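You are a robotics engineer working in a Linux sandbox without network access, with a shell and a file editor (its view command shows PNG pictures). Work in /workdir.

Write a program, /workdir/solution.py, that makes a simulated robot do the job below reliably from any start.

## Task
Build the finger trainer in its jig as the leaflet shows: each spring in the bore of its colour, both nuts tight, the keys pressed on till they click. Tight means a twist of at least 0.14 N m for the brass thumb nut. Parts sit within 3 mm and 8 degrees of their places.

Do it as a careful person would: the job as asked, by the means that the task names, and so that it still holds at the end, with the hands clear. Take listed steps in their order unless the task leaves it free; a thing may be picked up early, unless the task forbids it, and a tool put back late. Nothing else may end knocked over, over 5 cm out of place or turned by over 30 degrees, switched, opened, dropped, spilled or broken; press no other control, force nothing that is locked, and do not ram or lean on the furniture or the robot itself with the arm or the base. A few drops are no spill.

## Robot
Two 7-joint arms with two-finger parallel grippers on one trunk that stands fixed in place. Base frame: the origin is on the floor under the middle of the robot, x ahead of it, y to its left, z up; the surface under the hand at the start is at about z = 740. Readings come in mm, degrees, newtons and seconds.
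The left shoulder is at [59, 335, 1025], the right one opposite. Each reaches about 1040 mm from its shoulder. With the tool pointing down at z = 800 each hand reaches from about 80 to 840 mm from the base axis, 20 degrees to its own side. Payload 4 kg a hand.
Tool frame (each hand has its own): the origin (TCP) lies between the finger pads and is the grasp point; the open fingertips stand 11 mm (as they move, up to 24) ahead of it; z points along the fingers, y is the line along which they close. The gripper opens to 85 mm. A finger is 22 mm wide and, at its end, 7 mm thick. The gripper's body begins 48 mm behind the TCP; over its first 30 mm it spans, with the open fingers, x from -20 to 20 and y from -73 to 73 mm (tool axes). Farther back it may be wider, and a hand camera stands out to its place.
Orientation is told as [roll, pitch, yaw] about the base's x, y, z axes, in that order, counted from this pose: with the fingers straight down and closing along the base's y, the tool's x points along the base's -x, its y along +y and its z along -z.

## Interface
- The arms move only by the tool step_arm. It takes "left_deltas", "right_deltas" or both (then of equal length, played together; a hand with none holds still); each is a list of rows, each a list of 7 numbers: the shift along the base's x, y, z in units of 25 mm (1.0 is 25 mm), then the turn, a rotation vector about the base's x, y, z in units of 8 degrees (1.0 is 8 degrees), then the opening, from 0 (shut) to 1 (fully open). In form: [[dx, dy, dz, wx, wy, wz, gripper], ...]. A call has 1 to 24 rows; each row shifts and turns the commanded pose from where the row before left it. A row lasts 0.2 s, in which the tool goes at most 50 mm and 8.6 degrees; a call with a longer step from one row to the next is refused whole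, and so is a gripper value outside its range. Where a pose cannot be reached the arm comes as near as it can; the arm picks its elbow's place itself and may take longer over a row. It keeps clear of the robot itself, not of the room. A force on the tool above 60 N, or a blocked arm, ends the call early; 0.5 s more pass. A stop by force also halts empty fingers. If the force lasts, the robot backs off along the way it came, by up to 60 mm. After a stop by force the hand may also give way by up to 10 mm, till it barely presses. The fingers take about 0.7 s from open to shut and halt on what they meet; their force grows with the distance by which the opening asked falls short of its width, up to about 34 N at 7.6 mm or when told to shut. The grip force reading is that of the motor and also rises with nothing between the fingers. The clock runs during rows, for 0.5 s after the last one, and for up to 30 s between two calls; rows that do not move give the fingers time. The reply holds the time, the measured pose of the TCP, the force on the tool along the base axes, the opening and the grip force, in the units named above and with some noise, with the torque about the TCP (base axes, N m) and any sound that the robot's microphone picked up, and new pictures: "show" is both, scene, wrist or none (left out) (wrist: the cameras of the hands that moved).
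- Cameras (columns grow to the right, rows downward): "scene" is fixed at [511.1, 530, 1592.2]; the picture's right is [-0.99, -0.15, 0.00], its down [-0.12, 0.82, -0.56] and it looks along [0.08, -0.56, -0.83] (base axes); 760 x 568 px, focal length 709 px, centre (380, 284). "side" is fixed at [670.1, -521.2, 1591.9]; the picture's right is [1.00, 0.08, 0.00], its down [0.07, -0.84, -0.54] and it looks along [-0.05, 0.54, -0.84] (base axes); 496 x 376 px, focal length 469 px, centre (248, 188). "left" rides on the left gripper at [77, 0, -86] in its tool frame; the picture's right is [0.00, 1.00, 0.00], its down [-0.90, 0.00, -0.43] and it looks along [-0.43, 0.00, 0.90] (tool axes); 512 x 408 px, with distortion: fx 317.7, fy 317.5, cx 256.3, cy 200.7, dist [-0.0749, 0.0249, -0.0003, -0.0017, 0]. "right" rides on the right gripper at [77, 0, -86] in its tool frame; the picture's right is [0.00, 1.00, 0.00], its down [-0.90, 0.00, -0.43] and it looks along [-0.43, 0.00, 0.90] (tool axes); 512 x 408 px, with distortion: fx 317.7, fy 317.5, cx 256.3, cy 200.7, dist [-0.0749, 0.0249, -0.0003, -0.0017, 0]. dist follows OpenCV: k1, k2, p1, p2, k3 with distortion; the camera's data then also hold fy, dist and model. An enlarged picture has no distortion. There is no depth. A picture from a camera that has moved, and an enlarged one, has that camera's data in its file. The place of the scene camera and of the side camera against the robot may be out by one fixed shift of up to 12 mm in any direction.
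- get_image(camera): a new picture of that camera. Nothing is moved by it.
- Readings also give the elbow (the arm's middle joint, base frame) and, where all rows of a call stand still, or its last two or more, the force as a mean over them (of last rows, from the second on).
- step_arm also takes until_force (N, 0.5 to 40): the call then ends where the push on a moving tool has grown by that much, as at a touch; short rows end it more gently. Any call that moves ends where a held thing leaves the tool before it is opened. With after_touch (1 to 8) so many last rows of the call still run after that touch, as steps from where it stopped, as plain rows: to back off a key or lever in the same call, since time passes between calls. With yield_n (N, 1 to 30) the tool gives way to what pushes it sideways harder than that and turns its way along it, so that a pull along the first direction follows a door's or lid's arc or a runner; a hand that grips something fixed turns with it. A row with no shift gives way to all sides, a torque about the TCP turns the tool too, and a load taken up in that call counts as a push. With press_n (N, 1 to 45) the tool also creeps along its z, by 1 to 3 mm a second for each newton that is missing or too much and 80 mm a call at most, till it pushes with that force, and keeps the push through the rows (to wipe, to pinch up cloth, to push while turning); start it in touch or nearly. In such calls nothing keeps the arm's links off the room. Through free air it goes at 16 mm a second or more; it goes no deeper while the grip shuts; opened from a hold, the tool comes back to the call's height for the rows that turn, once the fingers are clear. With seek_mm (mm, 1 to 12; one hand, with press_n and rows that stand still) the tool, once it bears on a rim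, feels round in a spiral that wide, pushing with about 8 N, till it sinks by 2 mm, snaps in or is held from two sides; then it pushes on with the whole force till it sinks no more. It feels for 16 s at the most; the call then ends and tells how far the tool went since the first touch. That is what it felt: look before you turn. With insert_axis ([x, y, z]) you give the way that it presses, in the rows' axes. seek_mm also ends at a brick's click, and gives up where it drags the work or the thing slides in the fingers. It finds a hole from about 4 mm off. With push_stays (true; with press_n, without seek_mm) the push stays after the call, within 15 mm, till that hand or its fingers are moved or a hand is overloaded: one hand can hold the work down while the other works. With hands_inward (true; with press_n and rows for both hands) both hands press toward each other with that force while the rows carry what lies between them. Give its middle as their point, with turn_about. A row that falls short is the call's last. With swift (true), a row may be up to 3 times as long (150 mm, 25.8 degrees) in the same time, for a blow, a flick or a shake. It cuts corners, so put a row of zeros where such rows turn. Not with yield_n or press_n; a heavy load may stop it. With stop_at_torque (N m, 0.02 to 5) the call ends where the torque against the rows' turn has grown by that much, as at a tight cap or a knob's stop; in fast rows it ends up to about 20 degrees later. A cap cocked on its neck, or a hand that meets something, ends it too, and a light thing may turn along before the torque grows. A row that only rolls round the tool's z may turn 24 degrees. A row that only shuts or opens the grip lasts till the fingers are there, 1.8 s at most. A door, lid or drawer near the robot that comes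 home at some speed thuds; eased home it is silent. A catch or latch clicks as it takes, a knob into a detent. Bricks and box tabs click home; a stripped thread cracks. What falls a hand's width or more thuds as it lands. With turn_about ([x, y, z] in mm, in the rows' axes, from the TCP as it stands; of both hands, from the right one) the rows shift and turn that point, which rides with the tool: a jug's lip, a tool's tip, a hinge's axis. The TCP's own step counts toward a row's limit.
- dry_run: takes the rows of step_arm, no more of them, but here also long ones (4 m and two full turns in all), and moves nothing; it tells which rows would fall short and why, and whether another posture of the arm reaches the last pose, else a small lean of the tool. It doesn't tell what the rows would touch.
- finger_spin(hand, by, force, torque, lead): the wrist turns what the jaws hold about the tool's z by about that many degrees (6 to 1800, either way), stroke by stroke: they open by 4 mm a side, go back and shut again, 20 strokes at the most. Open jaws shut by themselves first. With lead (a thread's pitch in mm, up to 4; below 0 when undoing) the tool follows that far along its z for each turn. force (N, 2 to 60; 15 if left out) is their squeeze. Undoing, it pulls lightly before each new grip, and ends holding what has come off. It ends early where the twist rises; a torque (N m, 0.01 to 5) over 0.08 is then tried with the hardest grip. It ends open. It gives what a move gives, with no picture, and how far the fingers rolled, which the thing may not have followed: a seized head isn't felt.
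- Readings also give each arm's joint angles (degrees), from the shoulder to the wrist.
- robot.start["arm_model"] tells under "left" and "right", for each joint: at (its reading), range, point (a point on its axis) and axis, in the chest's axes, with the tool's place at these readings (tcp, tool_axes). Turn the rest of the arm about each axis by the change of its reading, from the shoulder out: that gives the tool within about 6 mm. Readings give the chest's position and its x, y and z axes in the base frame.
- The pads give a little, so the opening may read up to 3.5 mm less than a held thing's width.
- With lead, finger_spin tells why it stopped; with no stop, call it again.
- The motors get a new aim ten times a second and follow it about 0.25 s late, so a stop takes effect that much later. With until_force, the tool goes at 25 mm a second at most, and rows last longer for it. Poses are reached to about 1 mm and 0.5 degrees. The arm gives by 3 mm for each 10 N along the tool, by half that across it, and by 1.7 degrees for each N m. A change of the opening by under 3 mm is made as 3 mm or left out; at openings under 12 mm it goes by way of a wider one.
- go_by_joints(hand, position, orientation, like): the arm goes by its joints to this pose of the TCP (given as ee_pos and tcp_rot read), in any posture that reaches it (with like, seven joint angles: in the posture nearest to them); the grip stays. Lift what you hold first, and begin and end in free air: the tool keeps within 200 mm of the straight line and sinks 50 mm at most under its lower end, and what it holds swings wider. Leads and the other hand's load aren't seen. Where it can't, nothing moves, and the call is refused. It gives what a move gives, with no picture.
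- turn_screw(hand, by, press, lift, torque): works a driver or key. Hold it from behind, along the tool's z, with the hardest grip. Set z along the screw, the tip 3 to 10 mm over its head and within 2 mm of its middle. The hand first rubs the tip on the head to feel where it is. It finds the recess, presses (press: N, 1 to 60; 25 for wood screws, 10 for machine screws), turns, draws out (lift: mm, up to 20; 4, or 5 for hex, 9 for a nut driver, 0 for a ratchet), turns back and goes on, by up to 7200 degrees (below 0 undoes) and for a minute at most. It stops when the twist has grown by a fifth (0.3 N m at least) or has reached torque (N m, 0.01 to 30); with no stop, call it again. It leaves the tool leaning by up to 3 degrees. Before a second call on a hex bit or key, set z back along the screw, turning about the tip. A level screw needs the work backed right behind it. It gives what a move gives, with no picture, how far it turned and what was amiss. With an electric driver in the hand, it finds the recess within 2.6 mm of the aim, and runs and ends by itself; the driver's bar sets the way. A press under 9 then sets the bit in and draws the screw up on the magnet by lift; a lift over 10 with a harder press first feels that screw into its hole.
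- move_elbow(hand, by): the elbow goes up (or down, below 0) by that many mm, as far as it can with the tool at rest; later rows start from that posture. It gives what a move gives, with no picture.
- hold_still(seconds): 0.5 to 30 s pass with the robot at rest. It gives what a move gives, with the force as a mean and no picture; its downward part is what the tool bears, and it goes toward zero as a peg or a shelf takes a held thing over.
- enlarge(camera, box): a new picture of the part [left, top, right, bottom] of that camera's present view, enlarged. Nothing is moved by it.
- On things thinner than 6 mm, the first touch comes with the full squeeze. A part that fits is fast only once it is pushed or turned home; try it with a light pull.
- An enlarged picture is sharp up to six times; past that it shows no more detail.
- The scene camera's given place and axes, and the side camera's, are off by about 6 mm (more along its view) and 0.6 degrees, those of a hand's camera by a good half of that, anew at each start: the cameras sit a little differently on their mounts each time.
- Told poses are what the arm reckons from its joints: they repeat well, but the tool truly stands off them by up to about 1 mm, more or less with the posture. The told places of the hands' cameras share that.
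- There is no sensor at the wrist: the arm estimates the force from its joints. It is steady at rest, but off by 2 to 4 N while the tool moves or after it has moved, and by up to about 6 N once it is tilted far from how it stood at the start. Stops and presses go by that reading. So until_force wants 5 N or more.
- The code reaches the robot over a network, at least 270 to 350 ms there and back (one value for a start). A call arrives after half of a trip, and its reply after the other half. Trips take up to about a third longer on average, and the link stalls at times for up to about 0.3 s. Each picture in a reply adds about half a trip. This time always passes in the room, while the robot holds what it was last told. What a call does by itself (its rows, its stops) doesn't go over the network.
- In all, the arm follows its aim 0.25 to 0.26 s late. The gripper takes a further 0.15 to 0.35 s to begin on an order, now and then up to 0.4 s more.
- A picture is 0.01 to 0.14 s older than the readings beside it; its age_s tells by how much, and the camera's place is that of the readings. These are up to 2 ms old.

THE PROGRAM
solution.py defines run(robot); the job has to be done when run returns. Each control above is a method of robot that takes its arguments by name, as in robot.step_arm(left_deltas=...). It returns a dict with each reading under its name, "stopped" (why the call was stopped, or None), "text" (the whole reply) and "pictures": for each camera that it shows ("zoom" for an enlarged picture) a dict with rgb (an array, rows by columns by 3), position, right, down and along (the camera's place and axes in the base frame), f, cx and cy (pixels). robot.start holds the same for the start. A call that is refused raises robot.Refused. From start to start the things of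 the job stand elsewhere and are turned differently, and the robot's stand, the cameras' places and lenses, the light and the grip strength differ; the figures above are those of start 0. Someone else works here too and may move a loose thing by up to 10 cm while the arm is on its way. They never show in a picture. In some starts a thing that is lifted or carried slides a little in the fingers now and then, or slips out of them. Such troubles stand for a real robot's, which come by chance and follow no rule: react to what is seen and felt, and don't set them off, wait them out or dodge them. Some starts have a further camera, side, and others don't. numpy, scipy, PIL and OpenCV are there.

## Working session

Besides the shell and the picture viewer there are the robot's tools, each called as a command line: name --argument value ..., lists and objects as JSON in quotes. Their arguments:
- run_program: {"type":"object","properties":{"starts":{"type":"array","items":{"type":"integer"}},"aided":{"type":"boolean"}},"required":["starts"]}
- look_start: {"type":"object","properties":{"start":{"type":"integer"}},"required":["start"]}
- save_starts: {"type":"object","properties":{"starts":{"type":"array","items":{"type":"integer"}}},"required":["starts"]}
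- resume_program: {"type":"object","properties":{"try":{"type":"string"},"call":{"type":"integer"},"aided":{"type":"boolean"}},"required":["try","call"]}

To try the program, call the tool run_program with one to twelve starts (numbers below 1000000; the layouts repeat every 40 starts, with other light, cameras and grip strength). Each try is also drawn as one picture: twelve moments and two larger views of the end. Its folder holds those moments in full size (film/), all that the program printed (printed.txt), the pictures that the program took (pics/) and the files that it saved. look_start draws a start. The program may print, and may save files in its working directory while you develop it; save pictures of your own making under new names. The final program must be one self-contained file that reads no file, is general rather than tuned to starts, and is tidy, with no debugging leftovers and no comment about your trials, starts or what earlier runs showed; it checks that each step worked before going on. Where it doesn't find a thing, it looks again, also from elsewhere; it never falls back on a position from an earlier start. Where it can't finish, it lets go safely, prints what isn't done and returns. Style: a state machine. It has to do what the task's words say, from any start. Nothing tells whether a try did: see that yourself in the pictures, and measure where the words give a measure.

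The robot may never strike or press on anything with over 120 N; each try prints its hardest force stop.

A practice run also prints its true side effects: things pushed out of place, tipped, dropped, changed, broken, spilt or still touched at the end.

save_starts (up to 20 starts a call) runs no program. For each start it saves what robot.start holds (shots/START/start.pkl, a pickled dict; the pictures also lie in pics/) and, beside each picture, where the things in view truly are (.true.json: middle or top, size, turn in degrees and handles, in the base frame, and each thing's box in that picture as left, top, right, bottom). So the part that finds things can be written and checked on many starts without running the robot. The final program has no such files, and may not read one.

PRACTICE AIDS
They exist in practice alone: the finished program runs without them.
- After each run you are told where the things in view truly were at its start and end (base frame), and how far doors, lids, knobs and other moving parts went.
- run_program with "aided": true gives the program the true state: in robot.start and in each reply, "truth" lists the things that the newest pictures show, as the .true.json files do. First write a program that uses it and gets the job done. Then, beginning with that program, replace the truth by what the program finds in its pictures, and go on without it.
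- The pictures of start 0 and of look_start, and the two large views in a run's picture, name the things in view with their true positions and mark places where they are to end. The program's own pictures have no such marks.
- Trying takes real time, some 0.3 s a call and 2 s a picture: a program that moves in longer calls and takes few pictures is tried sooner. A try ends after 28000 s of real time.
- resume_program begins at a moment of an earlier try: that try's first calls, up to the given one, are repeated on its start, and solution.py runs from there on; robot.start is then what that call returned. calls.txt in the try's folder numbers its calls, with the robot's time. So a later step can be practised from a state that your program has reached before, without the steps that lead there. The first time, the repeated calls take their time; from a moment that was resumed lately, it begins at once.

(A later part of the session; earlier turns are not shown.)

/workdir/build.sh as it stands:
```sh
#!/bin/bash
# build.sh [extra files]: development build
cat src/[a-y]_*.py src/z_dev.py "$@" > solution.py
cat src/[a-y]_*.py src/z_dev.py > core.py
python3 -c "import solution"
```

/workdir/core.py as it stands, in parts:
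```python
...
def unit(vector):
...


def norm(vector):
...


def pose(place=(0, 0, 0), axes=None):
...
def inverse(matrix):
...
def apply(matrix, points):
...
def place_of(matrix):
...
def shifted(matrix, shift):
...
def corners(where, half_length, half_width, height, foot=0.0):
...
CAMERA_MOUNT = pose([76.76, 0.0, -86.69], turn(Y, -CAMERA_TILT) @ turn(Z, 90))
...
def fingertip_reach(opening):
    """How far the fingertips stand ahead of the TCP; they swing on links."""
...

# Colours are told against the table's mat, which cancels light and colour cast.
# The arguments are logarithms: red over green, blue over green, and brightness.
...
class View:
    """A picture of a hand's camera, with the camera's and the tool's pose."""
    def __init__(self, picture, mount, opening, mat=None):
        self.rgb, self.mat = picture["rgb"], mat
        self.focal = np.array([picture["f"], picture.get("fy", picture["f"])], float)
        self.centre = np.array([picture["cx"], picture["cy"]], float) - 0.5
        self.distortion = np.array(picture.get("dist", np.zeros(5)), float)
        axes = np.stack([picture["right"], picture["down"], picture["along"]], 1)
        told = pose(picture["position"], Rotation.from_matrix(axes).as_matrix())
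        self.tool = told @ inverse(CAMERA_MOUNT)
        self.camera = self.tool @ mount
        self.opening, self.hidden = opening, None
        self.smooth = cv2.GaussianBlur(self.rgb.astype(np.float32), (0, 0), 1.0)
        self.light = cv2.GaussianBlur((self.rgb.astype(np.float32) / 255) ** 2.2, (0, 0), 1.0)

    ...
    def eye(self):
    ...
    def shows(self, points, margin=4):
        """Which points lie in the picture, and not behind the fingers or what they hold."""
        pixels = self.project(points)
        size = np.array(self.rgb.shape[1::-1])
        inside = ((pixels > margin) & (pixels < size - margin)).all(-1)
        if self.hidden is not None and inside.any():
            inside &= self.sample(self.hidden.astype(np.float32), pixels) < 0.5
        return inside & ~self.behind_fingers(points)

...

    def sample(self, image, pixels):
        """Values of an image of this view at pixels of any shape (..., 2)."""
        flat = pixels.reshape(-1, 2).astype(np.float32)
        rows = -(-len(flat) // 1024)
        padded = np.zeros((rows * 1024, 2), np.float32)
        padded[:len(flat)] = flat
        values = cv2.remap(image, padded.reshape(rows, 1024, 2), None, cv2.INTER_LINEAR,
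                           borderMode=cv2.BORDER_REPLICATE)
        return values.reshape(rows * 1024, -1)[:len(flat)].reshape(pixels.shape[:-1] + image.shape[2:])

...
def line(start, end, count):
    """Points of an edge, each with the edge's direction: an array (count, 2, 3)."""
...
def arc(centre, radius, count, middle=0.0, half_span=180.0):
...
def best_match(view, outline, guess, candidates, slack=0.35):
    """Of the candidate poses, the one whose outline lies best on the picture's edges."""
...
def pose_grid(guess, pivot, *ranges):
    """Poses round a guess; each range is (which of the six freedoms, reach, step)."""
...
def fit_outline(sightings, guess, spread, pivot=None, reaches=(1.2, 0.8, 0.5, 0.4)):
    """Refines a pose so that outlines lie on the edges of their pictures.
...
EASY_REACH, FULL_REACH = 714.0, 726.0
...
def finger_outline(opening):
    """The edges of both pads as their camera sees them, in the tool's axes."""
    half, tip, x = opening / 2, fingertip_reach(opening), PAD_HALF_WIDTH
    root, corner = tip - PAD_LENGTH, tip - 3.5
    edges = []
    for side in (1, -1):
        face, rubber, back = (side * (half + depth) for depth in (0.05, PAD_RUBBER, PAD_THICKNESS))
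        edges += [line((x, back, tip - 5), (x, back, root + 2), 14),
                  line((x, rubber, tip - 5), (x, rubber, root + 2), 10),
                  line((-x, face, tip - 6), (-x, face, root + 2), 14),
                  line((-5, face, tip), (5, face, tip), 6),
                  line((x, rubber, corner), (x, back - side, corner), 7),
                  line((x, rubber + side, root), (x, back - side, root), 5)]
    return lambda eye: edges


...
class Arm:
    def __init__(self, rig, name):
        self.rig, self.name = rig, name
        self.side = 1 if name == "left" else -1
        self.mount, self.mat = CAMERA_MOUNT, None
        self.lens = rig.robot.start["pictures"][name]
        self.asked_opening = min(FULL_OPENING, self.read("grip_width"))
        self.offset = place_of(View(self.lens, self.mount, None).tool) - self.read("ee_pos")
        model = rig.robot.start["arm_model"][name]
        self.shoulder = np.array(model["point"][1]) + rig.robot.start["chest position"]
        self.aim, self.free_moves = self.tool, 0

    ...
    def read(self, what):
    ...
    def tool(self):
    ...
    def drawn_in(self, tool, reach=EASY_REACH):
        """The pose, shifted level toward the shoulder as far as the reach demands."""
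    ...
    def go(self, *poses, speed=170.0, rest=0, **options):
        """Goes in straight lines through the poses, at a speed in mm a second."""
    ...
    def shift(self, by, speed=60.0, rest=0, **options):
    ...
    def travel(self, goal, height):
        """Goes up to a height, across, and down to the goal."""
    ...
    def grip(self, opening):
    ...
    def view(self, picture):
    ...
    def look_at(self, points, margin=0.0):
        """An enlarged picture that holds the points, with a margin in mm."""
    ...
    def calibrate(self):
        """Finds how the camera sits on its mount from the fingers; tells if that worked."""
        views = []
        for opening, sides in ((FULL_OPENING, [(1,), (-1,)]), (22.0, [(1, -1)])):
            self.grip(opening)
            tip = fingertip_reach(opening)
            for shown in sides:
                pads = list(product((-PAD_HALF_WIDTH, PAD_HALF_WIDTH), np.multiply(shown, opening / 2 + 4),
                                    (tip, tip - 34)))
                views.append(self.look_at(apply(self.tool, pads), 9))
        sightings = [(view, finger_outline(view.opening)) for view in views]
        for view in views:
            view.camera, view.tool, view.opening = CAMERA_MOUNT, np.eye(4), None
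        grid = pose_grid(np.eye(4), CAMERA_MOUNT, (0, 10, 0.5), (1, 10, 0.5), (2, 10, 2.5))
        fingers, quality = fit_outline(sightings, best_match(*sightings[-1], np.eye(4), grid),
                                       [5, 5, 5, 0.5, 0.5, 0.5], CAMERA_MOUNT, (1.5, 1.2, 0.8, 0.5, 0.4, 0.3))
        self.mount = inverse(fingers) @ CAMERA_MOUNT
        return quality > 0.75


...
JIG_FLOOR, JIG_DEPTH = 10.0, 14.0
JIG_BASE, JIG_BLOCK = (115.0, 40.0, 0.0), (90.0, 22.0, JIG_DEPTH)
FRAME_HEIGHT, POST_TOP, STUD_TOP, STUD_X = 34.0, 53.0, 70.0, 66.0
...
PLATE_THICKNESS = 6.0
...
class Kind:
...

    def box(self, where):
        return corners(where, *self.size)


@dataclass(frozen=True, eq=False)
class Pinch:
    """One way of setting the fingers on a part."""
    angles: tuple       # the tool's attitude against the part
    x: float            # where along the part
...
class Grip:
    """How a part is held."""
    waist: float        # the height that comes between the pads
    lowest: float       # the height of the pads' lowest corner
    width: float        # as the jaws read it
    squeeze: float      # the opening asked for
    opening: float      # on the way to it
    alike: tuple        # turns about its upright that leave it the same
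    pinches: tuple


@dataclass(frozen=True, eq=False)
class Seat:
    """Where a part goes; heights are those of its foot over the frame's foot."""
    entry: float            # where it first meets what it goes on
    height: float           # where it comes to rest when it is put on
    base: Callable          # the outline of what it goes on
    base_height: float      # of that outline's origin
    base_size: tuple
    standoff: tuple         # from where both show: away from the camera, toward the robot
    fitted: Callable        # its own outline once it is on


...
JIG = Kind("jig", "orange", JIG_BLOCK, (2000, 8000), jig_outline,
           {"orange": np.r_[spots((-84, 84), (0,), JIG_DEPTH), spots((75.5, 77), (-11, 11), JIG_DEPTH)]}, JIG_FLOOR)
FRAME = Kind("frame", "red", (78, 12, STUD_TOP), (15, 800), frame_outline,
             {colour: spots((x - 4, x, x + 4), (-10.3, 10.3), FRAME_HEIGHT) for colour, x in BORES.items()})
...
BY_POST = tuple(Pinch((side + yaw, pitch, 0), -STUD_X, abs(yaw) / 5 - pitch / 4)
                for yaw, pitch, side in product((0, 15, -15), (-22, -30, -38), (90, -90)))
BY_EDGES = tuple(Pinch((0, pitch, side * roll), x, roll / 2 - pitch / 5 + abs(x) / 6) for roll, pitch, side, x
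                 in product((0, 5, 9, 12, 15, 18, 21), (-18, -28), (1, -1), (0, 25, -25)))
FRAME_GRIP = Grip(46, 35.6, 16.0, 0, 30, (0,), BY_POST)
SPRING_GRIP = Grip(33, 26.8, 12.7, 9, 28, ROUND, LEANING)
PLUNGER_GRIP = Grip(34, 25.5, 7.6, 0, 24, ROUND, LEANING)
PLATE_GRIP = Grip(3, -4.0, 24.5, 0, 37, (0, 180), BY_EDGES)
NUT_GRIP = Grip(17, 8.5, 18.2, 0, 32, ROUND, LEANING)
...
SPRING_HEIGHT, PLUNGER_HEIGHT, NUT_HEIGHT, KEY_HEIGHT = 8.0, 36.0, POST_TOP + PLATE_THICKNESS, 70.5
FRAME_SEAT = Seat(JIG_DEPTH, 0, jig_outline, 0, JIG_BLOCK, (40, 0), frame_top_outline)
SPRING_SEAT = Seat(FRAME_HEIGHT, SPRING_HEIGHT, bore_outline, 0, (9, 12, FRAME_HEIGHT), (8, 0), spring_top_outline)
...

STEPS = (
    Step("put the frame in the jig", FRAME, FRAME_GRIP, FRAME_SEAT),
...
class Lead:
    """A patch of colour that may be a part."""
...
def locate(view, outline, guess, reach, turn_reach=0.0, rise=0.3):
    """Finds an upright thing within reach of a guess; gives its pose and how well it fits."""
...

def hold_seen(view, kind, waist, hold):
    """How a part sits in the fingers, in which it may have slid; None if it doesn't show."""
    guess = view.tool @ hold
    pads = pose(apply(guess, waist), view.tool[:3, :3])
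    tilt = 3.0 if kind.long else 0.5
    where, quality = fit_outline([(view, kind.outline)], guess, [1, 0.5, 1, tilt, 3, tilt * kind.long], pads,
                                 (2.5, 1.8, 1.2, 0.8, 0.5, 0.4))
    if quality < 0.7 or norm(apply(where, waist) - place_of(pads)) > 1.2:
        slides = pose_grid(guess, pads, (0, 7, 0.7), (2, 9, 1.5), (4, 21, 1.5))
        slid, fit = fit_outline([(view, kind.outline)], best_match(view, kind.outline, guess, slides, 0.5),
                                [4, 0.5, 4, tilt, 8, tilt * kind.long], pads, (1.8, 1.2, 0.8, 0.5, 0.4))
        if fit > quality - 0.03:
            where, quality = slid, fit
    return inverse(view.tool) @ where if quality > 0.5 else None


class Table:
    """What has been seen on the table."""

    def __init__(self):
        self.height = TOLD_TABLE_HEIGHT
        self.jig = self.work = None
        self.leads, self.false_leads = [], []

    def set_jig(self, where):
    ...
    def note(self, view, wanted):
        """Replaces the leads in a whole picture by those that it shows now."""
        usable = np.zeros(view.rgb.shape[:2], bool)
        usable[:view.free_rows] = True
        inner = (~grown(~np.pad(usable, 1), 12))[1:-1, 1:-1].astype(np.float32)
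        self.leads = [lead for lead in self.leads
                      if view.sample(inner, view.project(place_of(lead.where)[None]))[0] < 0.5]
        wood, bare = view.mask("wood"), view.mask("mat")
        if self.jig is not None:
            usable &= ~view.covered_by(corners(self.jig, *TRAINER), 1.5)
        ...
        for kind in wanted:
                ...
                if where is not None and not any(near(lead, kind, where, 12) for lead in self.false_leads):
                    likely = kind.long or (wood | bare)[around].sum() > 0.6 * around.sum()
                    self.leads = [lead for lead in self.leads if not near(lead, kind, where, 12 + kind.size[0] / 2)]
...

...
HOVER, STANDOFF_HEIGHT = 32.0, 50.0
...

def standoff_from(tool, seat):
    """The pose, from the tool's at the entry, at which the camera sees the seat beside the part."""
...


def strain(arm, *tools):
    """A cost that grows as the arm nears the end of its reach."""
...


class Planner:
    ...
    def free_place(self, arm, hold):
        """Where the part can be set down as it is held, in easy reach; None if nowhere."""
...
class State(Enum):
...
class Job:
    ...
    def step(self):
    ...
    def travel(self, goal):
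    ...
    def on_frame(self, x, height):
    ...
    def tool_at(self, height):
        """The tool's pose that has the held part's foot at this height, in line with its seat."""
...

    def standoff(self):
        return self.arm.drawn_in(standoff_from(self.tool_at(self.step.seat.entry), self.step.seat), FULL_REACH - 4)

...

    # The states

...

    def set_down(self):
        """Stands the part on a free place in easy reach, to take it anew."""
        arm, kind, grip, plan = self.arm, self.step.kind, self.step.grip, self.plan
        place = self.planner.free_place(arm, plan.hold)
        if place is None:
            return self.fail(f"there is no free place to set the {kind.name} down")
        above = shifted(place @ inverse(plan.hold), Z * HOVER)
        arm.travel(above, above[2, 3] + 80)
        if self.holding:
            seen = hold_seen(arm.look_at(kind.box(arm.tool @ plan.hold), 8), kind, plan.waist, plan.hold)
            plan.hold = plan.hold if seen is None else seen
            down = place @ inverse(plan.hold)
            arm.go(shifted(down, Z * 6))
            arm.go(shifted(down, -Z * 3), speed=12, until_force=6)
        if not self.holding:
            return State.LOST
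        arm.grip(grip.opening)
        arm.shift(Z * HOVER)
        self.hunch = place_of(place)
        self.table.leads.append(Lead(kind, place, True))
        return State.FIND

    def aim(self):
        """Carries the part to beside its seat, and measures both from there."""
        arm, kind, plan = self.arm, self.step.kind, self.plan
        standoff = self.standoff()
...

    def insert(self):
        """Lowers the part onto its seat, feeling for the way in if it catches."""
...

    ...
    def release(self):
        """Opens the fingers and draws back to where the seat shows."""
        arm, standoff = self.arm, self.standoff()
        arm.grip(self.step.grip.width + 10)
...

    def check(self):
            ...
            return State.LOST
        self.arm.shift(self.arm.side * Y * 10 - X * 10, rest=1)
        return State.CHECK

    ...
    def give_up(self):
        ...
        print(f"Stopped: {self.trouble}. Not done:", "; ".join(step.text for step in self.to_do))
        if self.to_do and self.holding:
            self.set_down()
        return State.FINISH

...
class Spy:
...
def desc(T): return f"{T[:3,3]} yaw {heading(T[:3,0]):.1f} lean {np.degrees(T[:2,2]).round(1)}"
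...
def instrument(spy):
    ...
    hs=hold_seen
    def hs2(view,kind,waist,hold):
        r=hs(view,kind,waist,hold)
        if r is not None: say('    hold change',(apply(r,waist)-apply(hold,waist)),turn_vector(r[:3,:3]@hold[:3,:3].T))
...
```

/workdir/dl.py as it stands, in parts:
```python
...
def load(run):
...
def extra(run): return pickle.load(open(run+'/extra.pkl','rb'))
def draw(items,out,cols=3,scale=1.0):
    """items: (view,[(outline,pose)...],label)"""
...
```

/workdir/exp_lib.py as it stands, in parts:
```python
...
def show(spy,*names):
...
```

View /workdir/view/b.png

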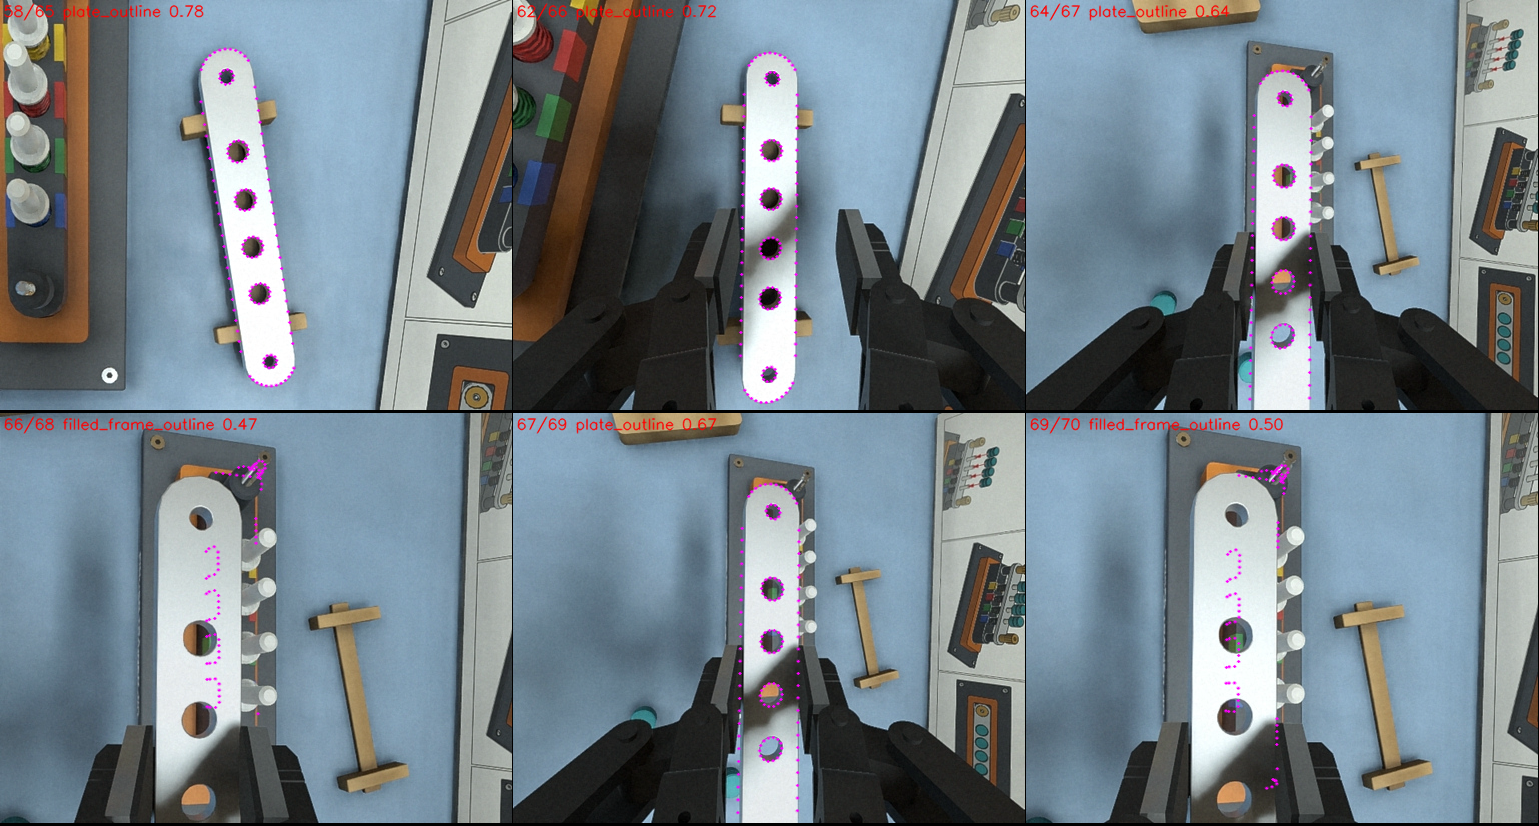

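View /workdir/view/a.png

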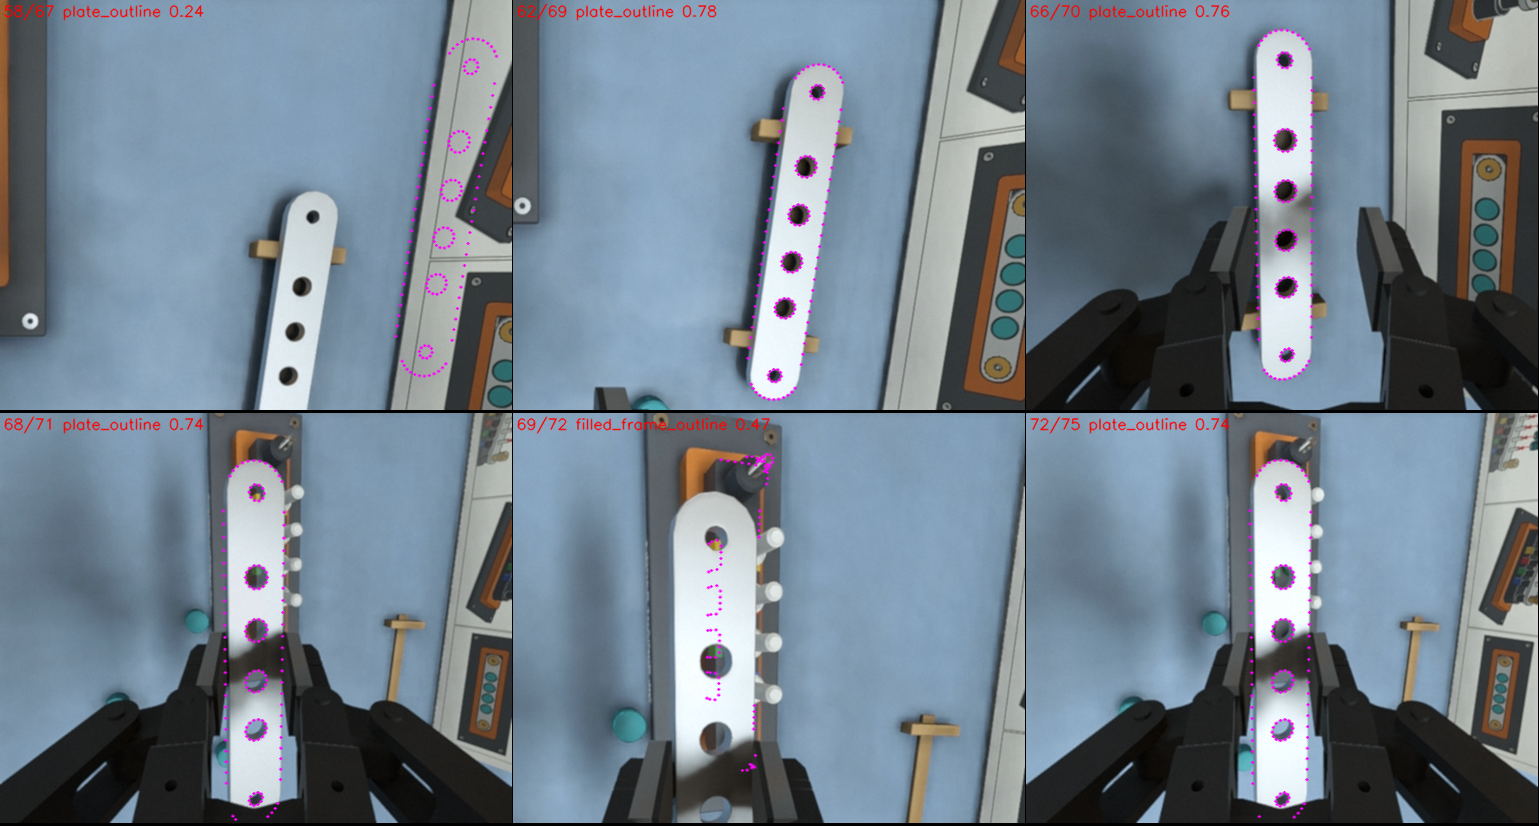

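```bash
cd /workdir && python3 - <<'E'
def sub(p,a,b,n=1):
    s=open(p).read(); assert s.count(a)>=1,(p,a); open(p,'w').write(s.replace(a,b))
# geometry
open('src/a_geometry.py','a').write('''

def hidden_by(eye, points, where, low, high):
    """Which of the lines of sight from the eye to the points pass through a box."""
    start = apply(inverse(where), eye)
    rays = apply(inverse(where), points) - start
    rays = np.where(np.abs(rays) < 1e-6, 1e-6, rays)
    a, b = (np.array(low) - start) / rays, (np.array(high) - start) / rays
    enter, leave = np.minimum(a, b).max(-1), np.maximum(a, b).min(-1)
    return (enter < leave) & (enter < 1) & (leave > 0)
''')
p='src/b_vision.py'; s=open(p).read()
a=s.index('        if self.hidden is not None and inside.any():'); b=s.index('    def sample(self, image, pixels):')
s=s[:a]+'''        for box in self.screens:
            inside &= ~hidden_by(self.eye, points, *box)
        return inside

'''+s[b:]
s=s.replace("self.opening, self.hidden = opening, None","self.opening, self.screens = opening, finger_boxes(self.tool, opening)")
s=s.replace('''# Colours are told against''','''def finger_boxes(tool, opening):
    """Boxes round the pads and their links, each a pose with two opposite corners."""
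    half, tip = opening / 2, fingertip_reach(opening)
    return [(tool, (-x, side * (half + inner), tip - back), (x, side * (half + outer), tip - front))
            for x, inner, outer, back, front in ((11.5, 0.6, 8, 38, -0.3), (8, 7, 19, 38, 8), (15, 1, 30, 70, 38))
            for side in (1, -1)]


# Colours are told against''')
open(p,'w').write(s)
sub('src/c_arm.py','View(self.lens, self.mount, None).tool','self.view(self.lens).tool')
sub('src/c_arm.py','view.camera, view.tool, view.opening = CAMERA_MOUNT, np.eye(4), None','view.camera, view.screens = CAMERA_MOUNT, []')
sub('src/d_shapes.py','''    edges = []
    for side in (1, -1):
        z = 0 if side * eye[1] > 14 else PLATE_THICKNESS
        edges += [line((-62, side * 12, z), (62, side * 12, z), 24),
                  arc((side * STUD_X, 0, PLATE_THICKNESS), 12.0, 12, 90 - side * 90, 70)]''','''    z, edges = PLATE_THICKNESS, []
    for side in (1, -1):
        edges += [line((-62, side * 12, z), (62, side * 12, z), 24),
                  arc((side * STUD_X, 0, z), 12.0, 12, 90 - side * 90, 70)]''')
E
./build.sh; cat > t7.py <<'E'
import sys,glob,core,dl,numpy as np
from core import *
items=[]
for r,ks in (('015_start0',(58,62,64,67,70)),('015_start1',(62,66,68,70))):
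    L=dl.load('runs/'+r); E=dl.extra('runs/'+r)
    for k in ks:
        i,o,T,q=E['fits'][k]
        p=L[i]; v=View(p,p['mount'],p['opening'],p['mat'])
        w,q2=fit_outline([(v,plate_outline)],T,[2,2,2,3,3,3])
        print(r,k,desc(T),round(q,2),'->',desc(w),round(q2,2))
        items.append((v,[(plate_outline,w)],k))
dl.draw([items[j] for j in (1,2,7)],'view/a.png',3,1.3)
E
python3 t7.py
```

```text
015_start0 58 [797.76 -33.93 752.53] yaw 101.0 lean [ 0. -0.] 0.78 -> [797.3  -34.12 753.44] yaw 101.0 lean [3.  0.6] 0.98
015_start0 62 [797.5  -34.3  752.88] yaw -79.0 lean [ 0. -0.] 0.72 -> [797.02 -34.32 753.61] yaw -79.1 lean [3.8 0.9] 0.92
015_start0 64 [657.06 -50.4  878.39] yaw -90.3 lean [1.7 0.1] 0.64 -> [656.98 -50.39 878.46] yaw -90.2 lean [4.1 0.1] 0.78
015_start0 67 [658.48 -50.07 878.09] yaw -90.3 lean [ 1.4 -0.1] 0.67 -> [658.43 -50.06 878.13] yaw -90.3 lean [ 2.7 -0.1] 0.77
015_start0 70 [659.89 -50.04 877.94] yaw -90.4 lean [-0.8  0.1] 0.62 -> [659.8  -50.01 878.02] yaw -90.3 lean [0.7 0.2] 0.75
015_start1 62 [ 861.33 -123.38  752.01] yaw 84.8 lean [0. 0.] 0.78 -> [ 861.09 -123.36  752.14] yaw 84.8 lean [ 2.3 -0.2] 0.95
015_start1 66 [ 861.3  -123.48  751.77] yaw -95.2 lean [0. 0.] 0.76 -> [ 860.9  -123.38  752.07] yaw -95.2 lean [ 3.6 -0.2] 0.92
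015_start1 68 [654.17 -50.49 878.68] yaw -90.5 lean [2.  0.2] 0.74 -> [654.14 -50.48 878.72] yaw -90.3 lean [3.5 0.1] 0.86
015_start1 70 [655.87 -49.12 878.33] yaw -90.5 lean [ 0.4 -0.3] 0.74 -> [655.84 -49.12 878.36] yaw -90.4 lean [ 1.6 -0.4] 0.83
```

View /workdir/view/a.png

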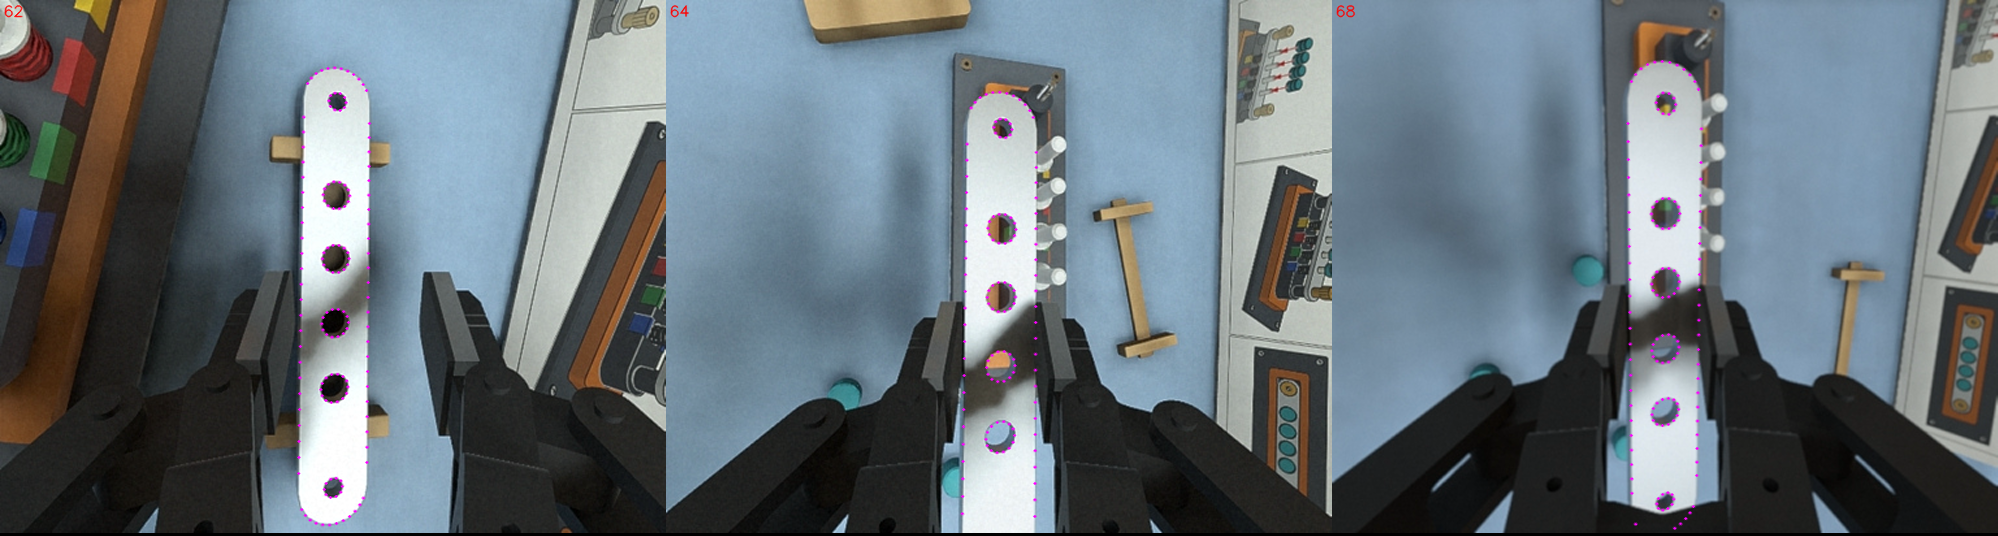

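```bash
cd /workdir && cat > ed.py <<'E'
def sub(p,a,b):
    p='src/'+p if not p.startswith('src/') else p
    import glob; p=glob.glob(p+'*')[0]
    s=open(p).read(); assert s.count(a)==1,(p,s.count(a),a); open(p,'w').write(s.replace(a,b))
def between(p,a,b,new):
    import glob; p=glob.glob('src/'+p+'*')[0]
    s=open(p).read(); assert s.count(a)==1,(p,s.count(a),a); i=s.index(a); j=s.index(b,i+1) if b else len(s); open(p,'w').write(s[:i]+new+s[j:])
E
python3 - <<'E'
from ed import *
sub('e_','''    alike: tuple        # turns about its upright that leave it the same
    pinches: tuple
''','''    alike: tuple        # turns about its upright that leave it the same
    pinches: tuple
    play: tuple = (1, 0.5, 1, 0.5, 3, 0)    # how far it may shift and turn in the fingers, in its own axes
''')
sub('e_','(0,), BY_POST)','(0,), BY_POST, (0.5, 1, 1, 3, 3, 3))')
sub('e_','(0, 180), BY_EDGES)','(0, 180), BY_EDGES, (1, 0.5, 1, 0, 3, 1.5))')
sub('e_','standoff: tuple         # from where both show: away from the camera, toward the robot','standoffs: tuple        # from where both may show: away from the camera, toward the robot')
between('e_','FRAME_SEAT = Seat','STEPS = (','''CLOSE_BY = ((8, 0), (18, 0), (12, 12), (12, -12))
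FRAME_SEAT = Seat(JIG_DEPTH, 0, jig_outline, 0, JIG_BLOCK, ((40, 0), (60, 0), (50, 15)), frame_top_outline)
SPRING_SEAT = Seat(FRAME_HEIGHT, SPRING_HEIGHT, bore_outline, 0, (9, 12, FRAME_HEIGHT), CLOSE_BY, spring_top_outline)
PLUNGER_SEAT = Seat(48, PLUNGER_HEIGHT, spring_top_outline, SPRING_HEIGHT, (7, 7, 40), CLOSE_BY, plunger_outline)
PLATE_SEAT = Seat(78, POST_TOP, filled_frame_outline, 0, (78, 12, STUD_TOP),
                  ((50, 50), (50, -25), (50, -40), (50, 75), (50, -60)), plate_edge_outline)
NUT_SEAT = Seat(STUD_TOP, 64.3, stud_outline, 0, (6, 6, STUD_TOP), CLOSE_BY, nut_top_outline)
KEY_SEAT = Seat(78, 75.5, plunger_top_outline, PLUNGER_HEIGHT, (6, 6, 42), CLOSE_BY, key_outline)

''')
between('e_','def hold_seen','class Table','''def hold_seen(view, step, waist, hold):
    """How a part sits in the fingers, in which it may have slid; None if it doesn't show."""
    outline, guess = step.kind.outline, view.tool @ hold
    pivot = guess @ pose(waist)
    where, quality = fit_outline([(view, outline)], guess, step.grip.play, pivot, (2.5, 1.8, 1.2, 0.8, 0.5, 0.4))
    if quality < 0.7 or norm(apply(where, waist) - place_of(pivot)) > 1.2:
        slides = pose_grid(guess, pose(place_of(pivot), view.tool[:3, :3]), (0, 7, 0.7), (2, 9, 1.5), (4, 21, 1.5))
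        slid, fit = fit_outline([(view, outline)], best_match(view, outline, guess, slides, 0.5),
                                np.multiply(step.grip.play, 2), pivot, (1.8, 1.2, 0.8, 0.5, 0.4))
        if fit > quality - 0.03:
            where, quality = slid, fit
    return inverse(view.tool) @ where if quality > 0.5 else None


''')
sub('e_','''    def box(self, where):
        return corners(where, *self.size)
''','''    def box(self, where):
        return corners(where, *self.size)

    def screen(self, where):
        """The box that the part fills, with a little margin, as it hides things from a camera."""
        far = np.add(self.size, 1.0)
        return where, (-far[0], -far[1], -1.0), far
''')
sub('e_','likely = kind.long or (wood','likely = kind in (JIG, FRAME) or (wood')
between('f_','def standoff_from','def strain','')
between('g_','    def standoff(self):','    # The states','''    def standoffs(self):
        """Poses over the seat from which it shows beside the held part, the best first."""
        arm, seat, entry = self.arm, self.step.seat, self.tool_at(self.step.seat.entry)
        base = self.on_frame(self.step.x, seat.base_height)
        tools = [arm.drawn_in(shifted(entry, Z * STANDOFF_HEIGHT - away * unit(entry[:3, 0] * [1, 1, 0]) - inward * X),
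                              FULL_REACH - 4) for away, inward in seat.standoffs]

        def share_hidden(tool):
            eye = place_of(tool @ arm.mount)
            points = apply(base, np.concatenate(seat.base(apply(inverse(base), eye)))[:, 0])
            screens = [self.step.kind.screen(tool @ self.plan.hold), *finger_boxes(tool, self.step.grip.width)]
            return np.any([hidden_by(eye, points, *box) for box in screens], 0).mean()

        shares = [share_hidden(tool) for tool in tools]
        return [tools[k] for k in np.argsort(np.maximum(shares, min(shares) + 0.12), kind="stable")]

    def standoff(self, state):
        """A new one of the standoffs for each visit to a state."""
        standoffs = self.standoffs()
        return standoffs[max(self.visits[state] - 1, 0) % len(standoffs)]

    def measure_hold(self):
        """Looks at the part in the fingers; tells if it showed."""
        arm, plan = self.arm, self.plan
        hold = hold_seen(arm.look_at(self.step.kind.box(arm.tool @ plan.hold), 8), self.step, plan.waist, plan.hold)
        plan.hold = plan.hold if hold is None else hold
        return hold is not None

    def find_base(self, reach=3.0):
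        """Looks for what the step's part goes on; gives the seat's pose, or None if it doesn't show."""
        seat = self.step.seat
        guess = self.on_frame(self.step.x, seat.base_height)
        view = self.arm.look_at(corners(guess, *seat.base_size, 0.7 * seat.base_size[2]), 5)
        if self.holding:
            view.screens.append(self.step.kind.screen(view.tool @ self.plan.hold))
        base, quality = locate(view, seat.base, guess, reach, 1.5 * self.step.kind.long)
        return base @ pose(-Z * seat.base_height) if quality > 0.5 else None

    def stand_at(self, place):
        """Sets the held part down at a place and lets go; tells if it was still held there."""
        arm, plan = self.arm, self.plan
        self.travel(shifted(place @ inverse(plan.hold), Z * HOVER))
        if self.holding:
            self.measure_hold()
            down = place @ inverse(plan.hold)
            arm.go(shifted(down, Z * 6))
            arm.go(shifted(down, -Z * 3), speed=12, until_force=6)
        held = self.holding
        arm.grip(self.step.grip.opening)
        arm.shift(Z * HOVER)
        return held

''')
between('g_','    def set_down(self):','    def insert(self):','''    def set_down(self):
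        """Stands the part on a free place in easy reach, to take it anew."""
        place = self.planner.free_place(self.arm, self.plan.hold)
        if place is None:
            place = self.plan.part
            self.failed_grasps.append(self.plan.grasp)
        if not self.stand_at(place):
            return State.LOST
        self.hunch = place_of(place)
        self.table.leads.append(Lead(self.step.kind, place, True))
        return State.FIND

    def aim(self):
        """Carries the part to beside its seat, and measures both from there."""
        standoff = self.standoff(State.AIM)
        self.arm.travel(standoff, standoff[2, 3])
        if not self.holding:
            return State.LOST
        target = self.find_base() if self.measure_hold() else None
        if target is None:
            return State.AIM
        self.target = target
        return State.INSERT

''')
sub('g_','arm, standoff = self.arm, self.standoff()','arm, standoff = self.arm, self.standoffs()[0]')
sub('g_','''        self.arm.shift(self.arm.side * Y * 10 - X * 10, rest=1)
        return State.CHECK''','''        self.arm.go(shifted(self.standoff(State.CHECK), Z * 20), rest=1)
        return State.CHECK''')
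sub('g_','''        if self.to_do and self.holding:
            self.set_down()''','''        if self.to_do and self.holding:
            self.stand_at(self.plan.part)''')
sub('z_','''    def hs2(view,kind,waist,hold):
        r=hs(view,kind,waist,hold)''','''    def hs2(view,kind,waist,hold):
        r=hs(view,kind,waist,hold) ''')
sub('d_','line((-62, side * 12, z), (62, side * 12, z), 24)','line((-62, side * 12.1, z), (62, side * 12.1, z), 24)')
E
cat mkstate.py; python3 mkstate.py 015_start0 194 && ./build.sh state.py
```

```text
import sys,glob,pickle,base64
E=pickle.load(open(glob.glob('runs/'+sys.argv[1]+'*')[0]+'/extra.pkl','rb')); n=int(sys.argv[2])
open('state.py','w').write(f"BLOB={base64.b64encode(E['states'][n])!r}\nBLOBN={n}\n")
```

resume_program --try "015_start0" --call 194 --aided true

```text
start 0: the program ran to its end; ended at 1067 s after 248 calls; force stops 0; side effects: none; picture: runs/016_start0/film.png
truly, at the start (base frame, mm): black trainer frame middle [807.0, 170.0, 775.0], turned -91.0 degrees; silver guide plate middle [797.0, -35.0, 755.0], turned -79.0 degrees; yellow spring middle [628.0, 204.0, 776.0], turned -74.0 degrees; white plunger middle [549.0, 286.0, 765.0], turned -74.0 degrees; red spring middle [601.0, 300.0, 776.0], turned -74.0 degrees; white plunger middle [562.0, 238.0, 765.0], turned -74.0 degrees; green spring middle [642.0, 156.0, 776.0], turned -74.0 degrees; white plunger middle [576.0, 190.0, 765.0], turned -74.0 degrees; blue spring middle [614.0, 252.0, 776.0], turned -74.0 degrees; white plunger middle [590.0, 141.0, 765.0], turned -74.0 degrees; teal finger key middle [596.0, -106.0, 747.0], turned -119.0 degrees; teal finger key middle [558.0, -187.0, 747.0], turned -97.0 degrees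; teal finger key middle [665.0, -162.0, 747.0], turned -90.0 degrees; teal finger key middle [787.0, -161.0, 747.0], turned -117.0 degrees; brass thumb nut middle [769.0, -230.0, 752.0], turned -82.0 degrees; brass thumb nut middle [739.0, -288.0, 752.0], turned -107.0 degrees
truly, at the end (base frame, mm): black trainer frame middle [700.0, 0.0, 785.0], turned -90.0 degrees; silver guide plate middle [700.0, 1.0, 806.0], turned -91.0 degrees; yellow spring middle [700.0, 33.0, 778.0], turned -76.0 degrees; white plunger middle [700.0, 34.0, 807.0], turned -76.0 degrees; red spring middle [700.0, 11.0, 778.0], turned -74.0 degrees; white plunger middle [700.0, 12.0, 807.0], turned -75.0 degrees; green spring middle [700.0, -11.0, 778.0], turned -75.0 degrees; white plunger middle [700.0, -10.0, 807.0], turned -75.0 degrees; blue spring middle [700.0, -33.0, 778.0], turned -75.0 degrees; white plunger middle [700.0, -32.0, 807.0], turned -77.0 degrees; teal finger key middle [700.0, 34.0, 827.0], turned -119.0 degrees; teal finger key middle [700.0, -32.0, 827.0], turned -97.0 degrees; teal finger key middle [700.0, 12.0, 827.0], turned -91.0 degrees; teal finger key middle [700.0, -10.0, 827.0], turned -102.0 degrees; brass thumb nut middle [700.0, 66.0, 821.0], turned -88.0 degrees; brass thumb nut middle [700.0, -66.0, 821.0], turned -136.0 degrees
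Stopped: it doesn't sit as low as it should. Not done: tighten the nut at the square end; tighten the nut at the round end; press on the key over the yellow spring; press on the key over the red spring; press on the key over the green spring; press on the key over the blue spring
9:AIM>AIM@206 9:AIM>AIM@209 | sim 1066s real 1360s calls 442
```

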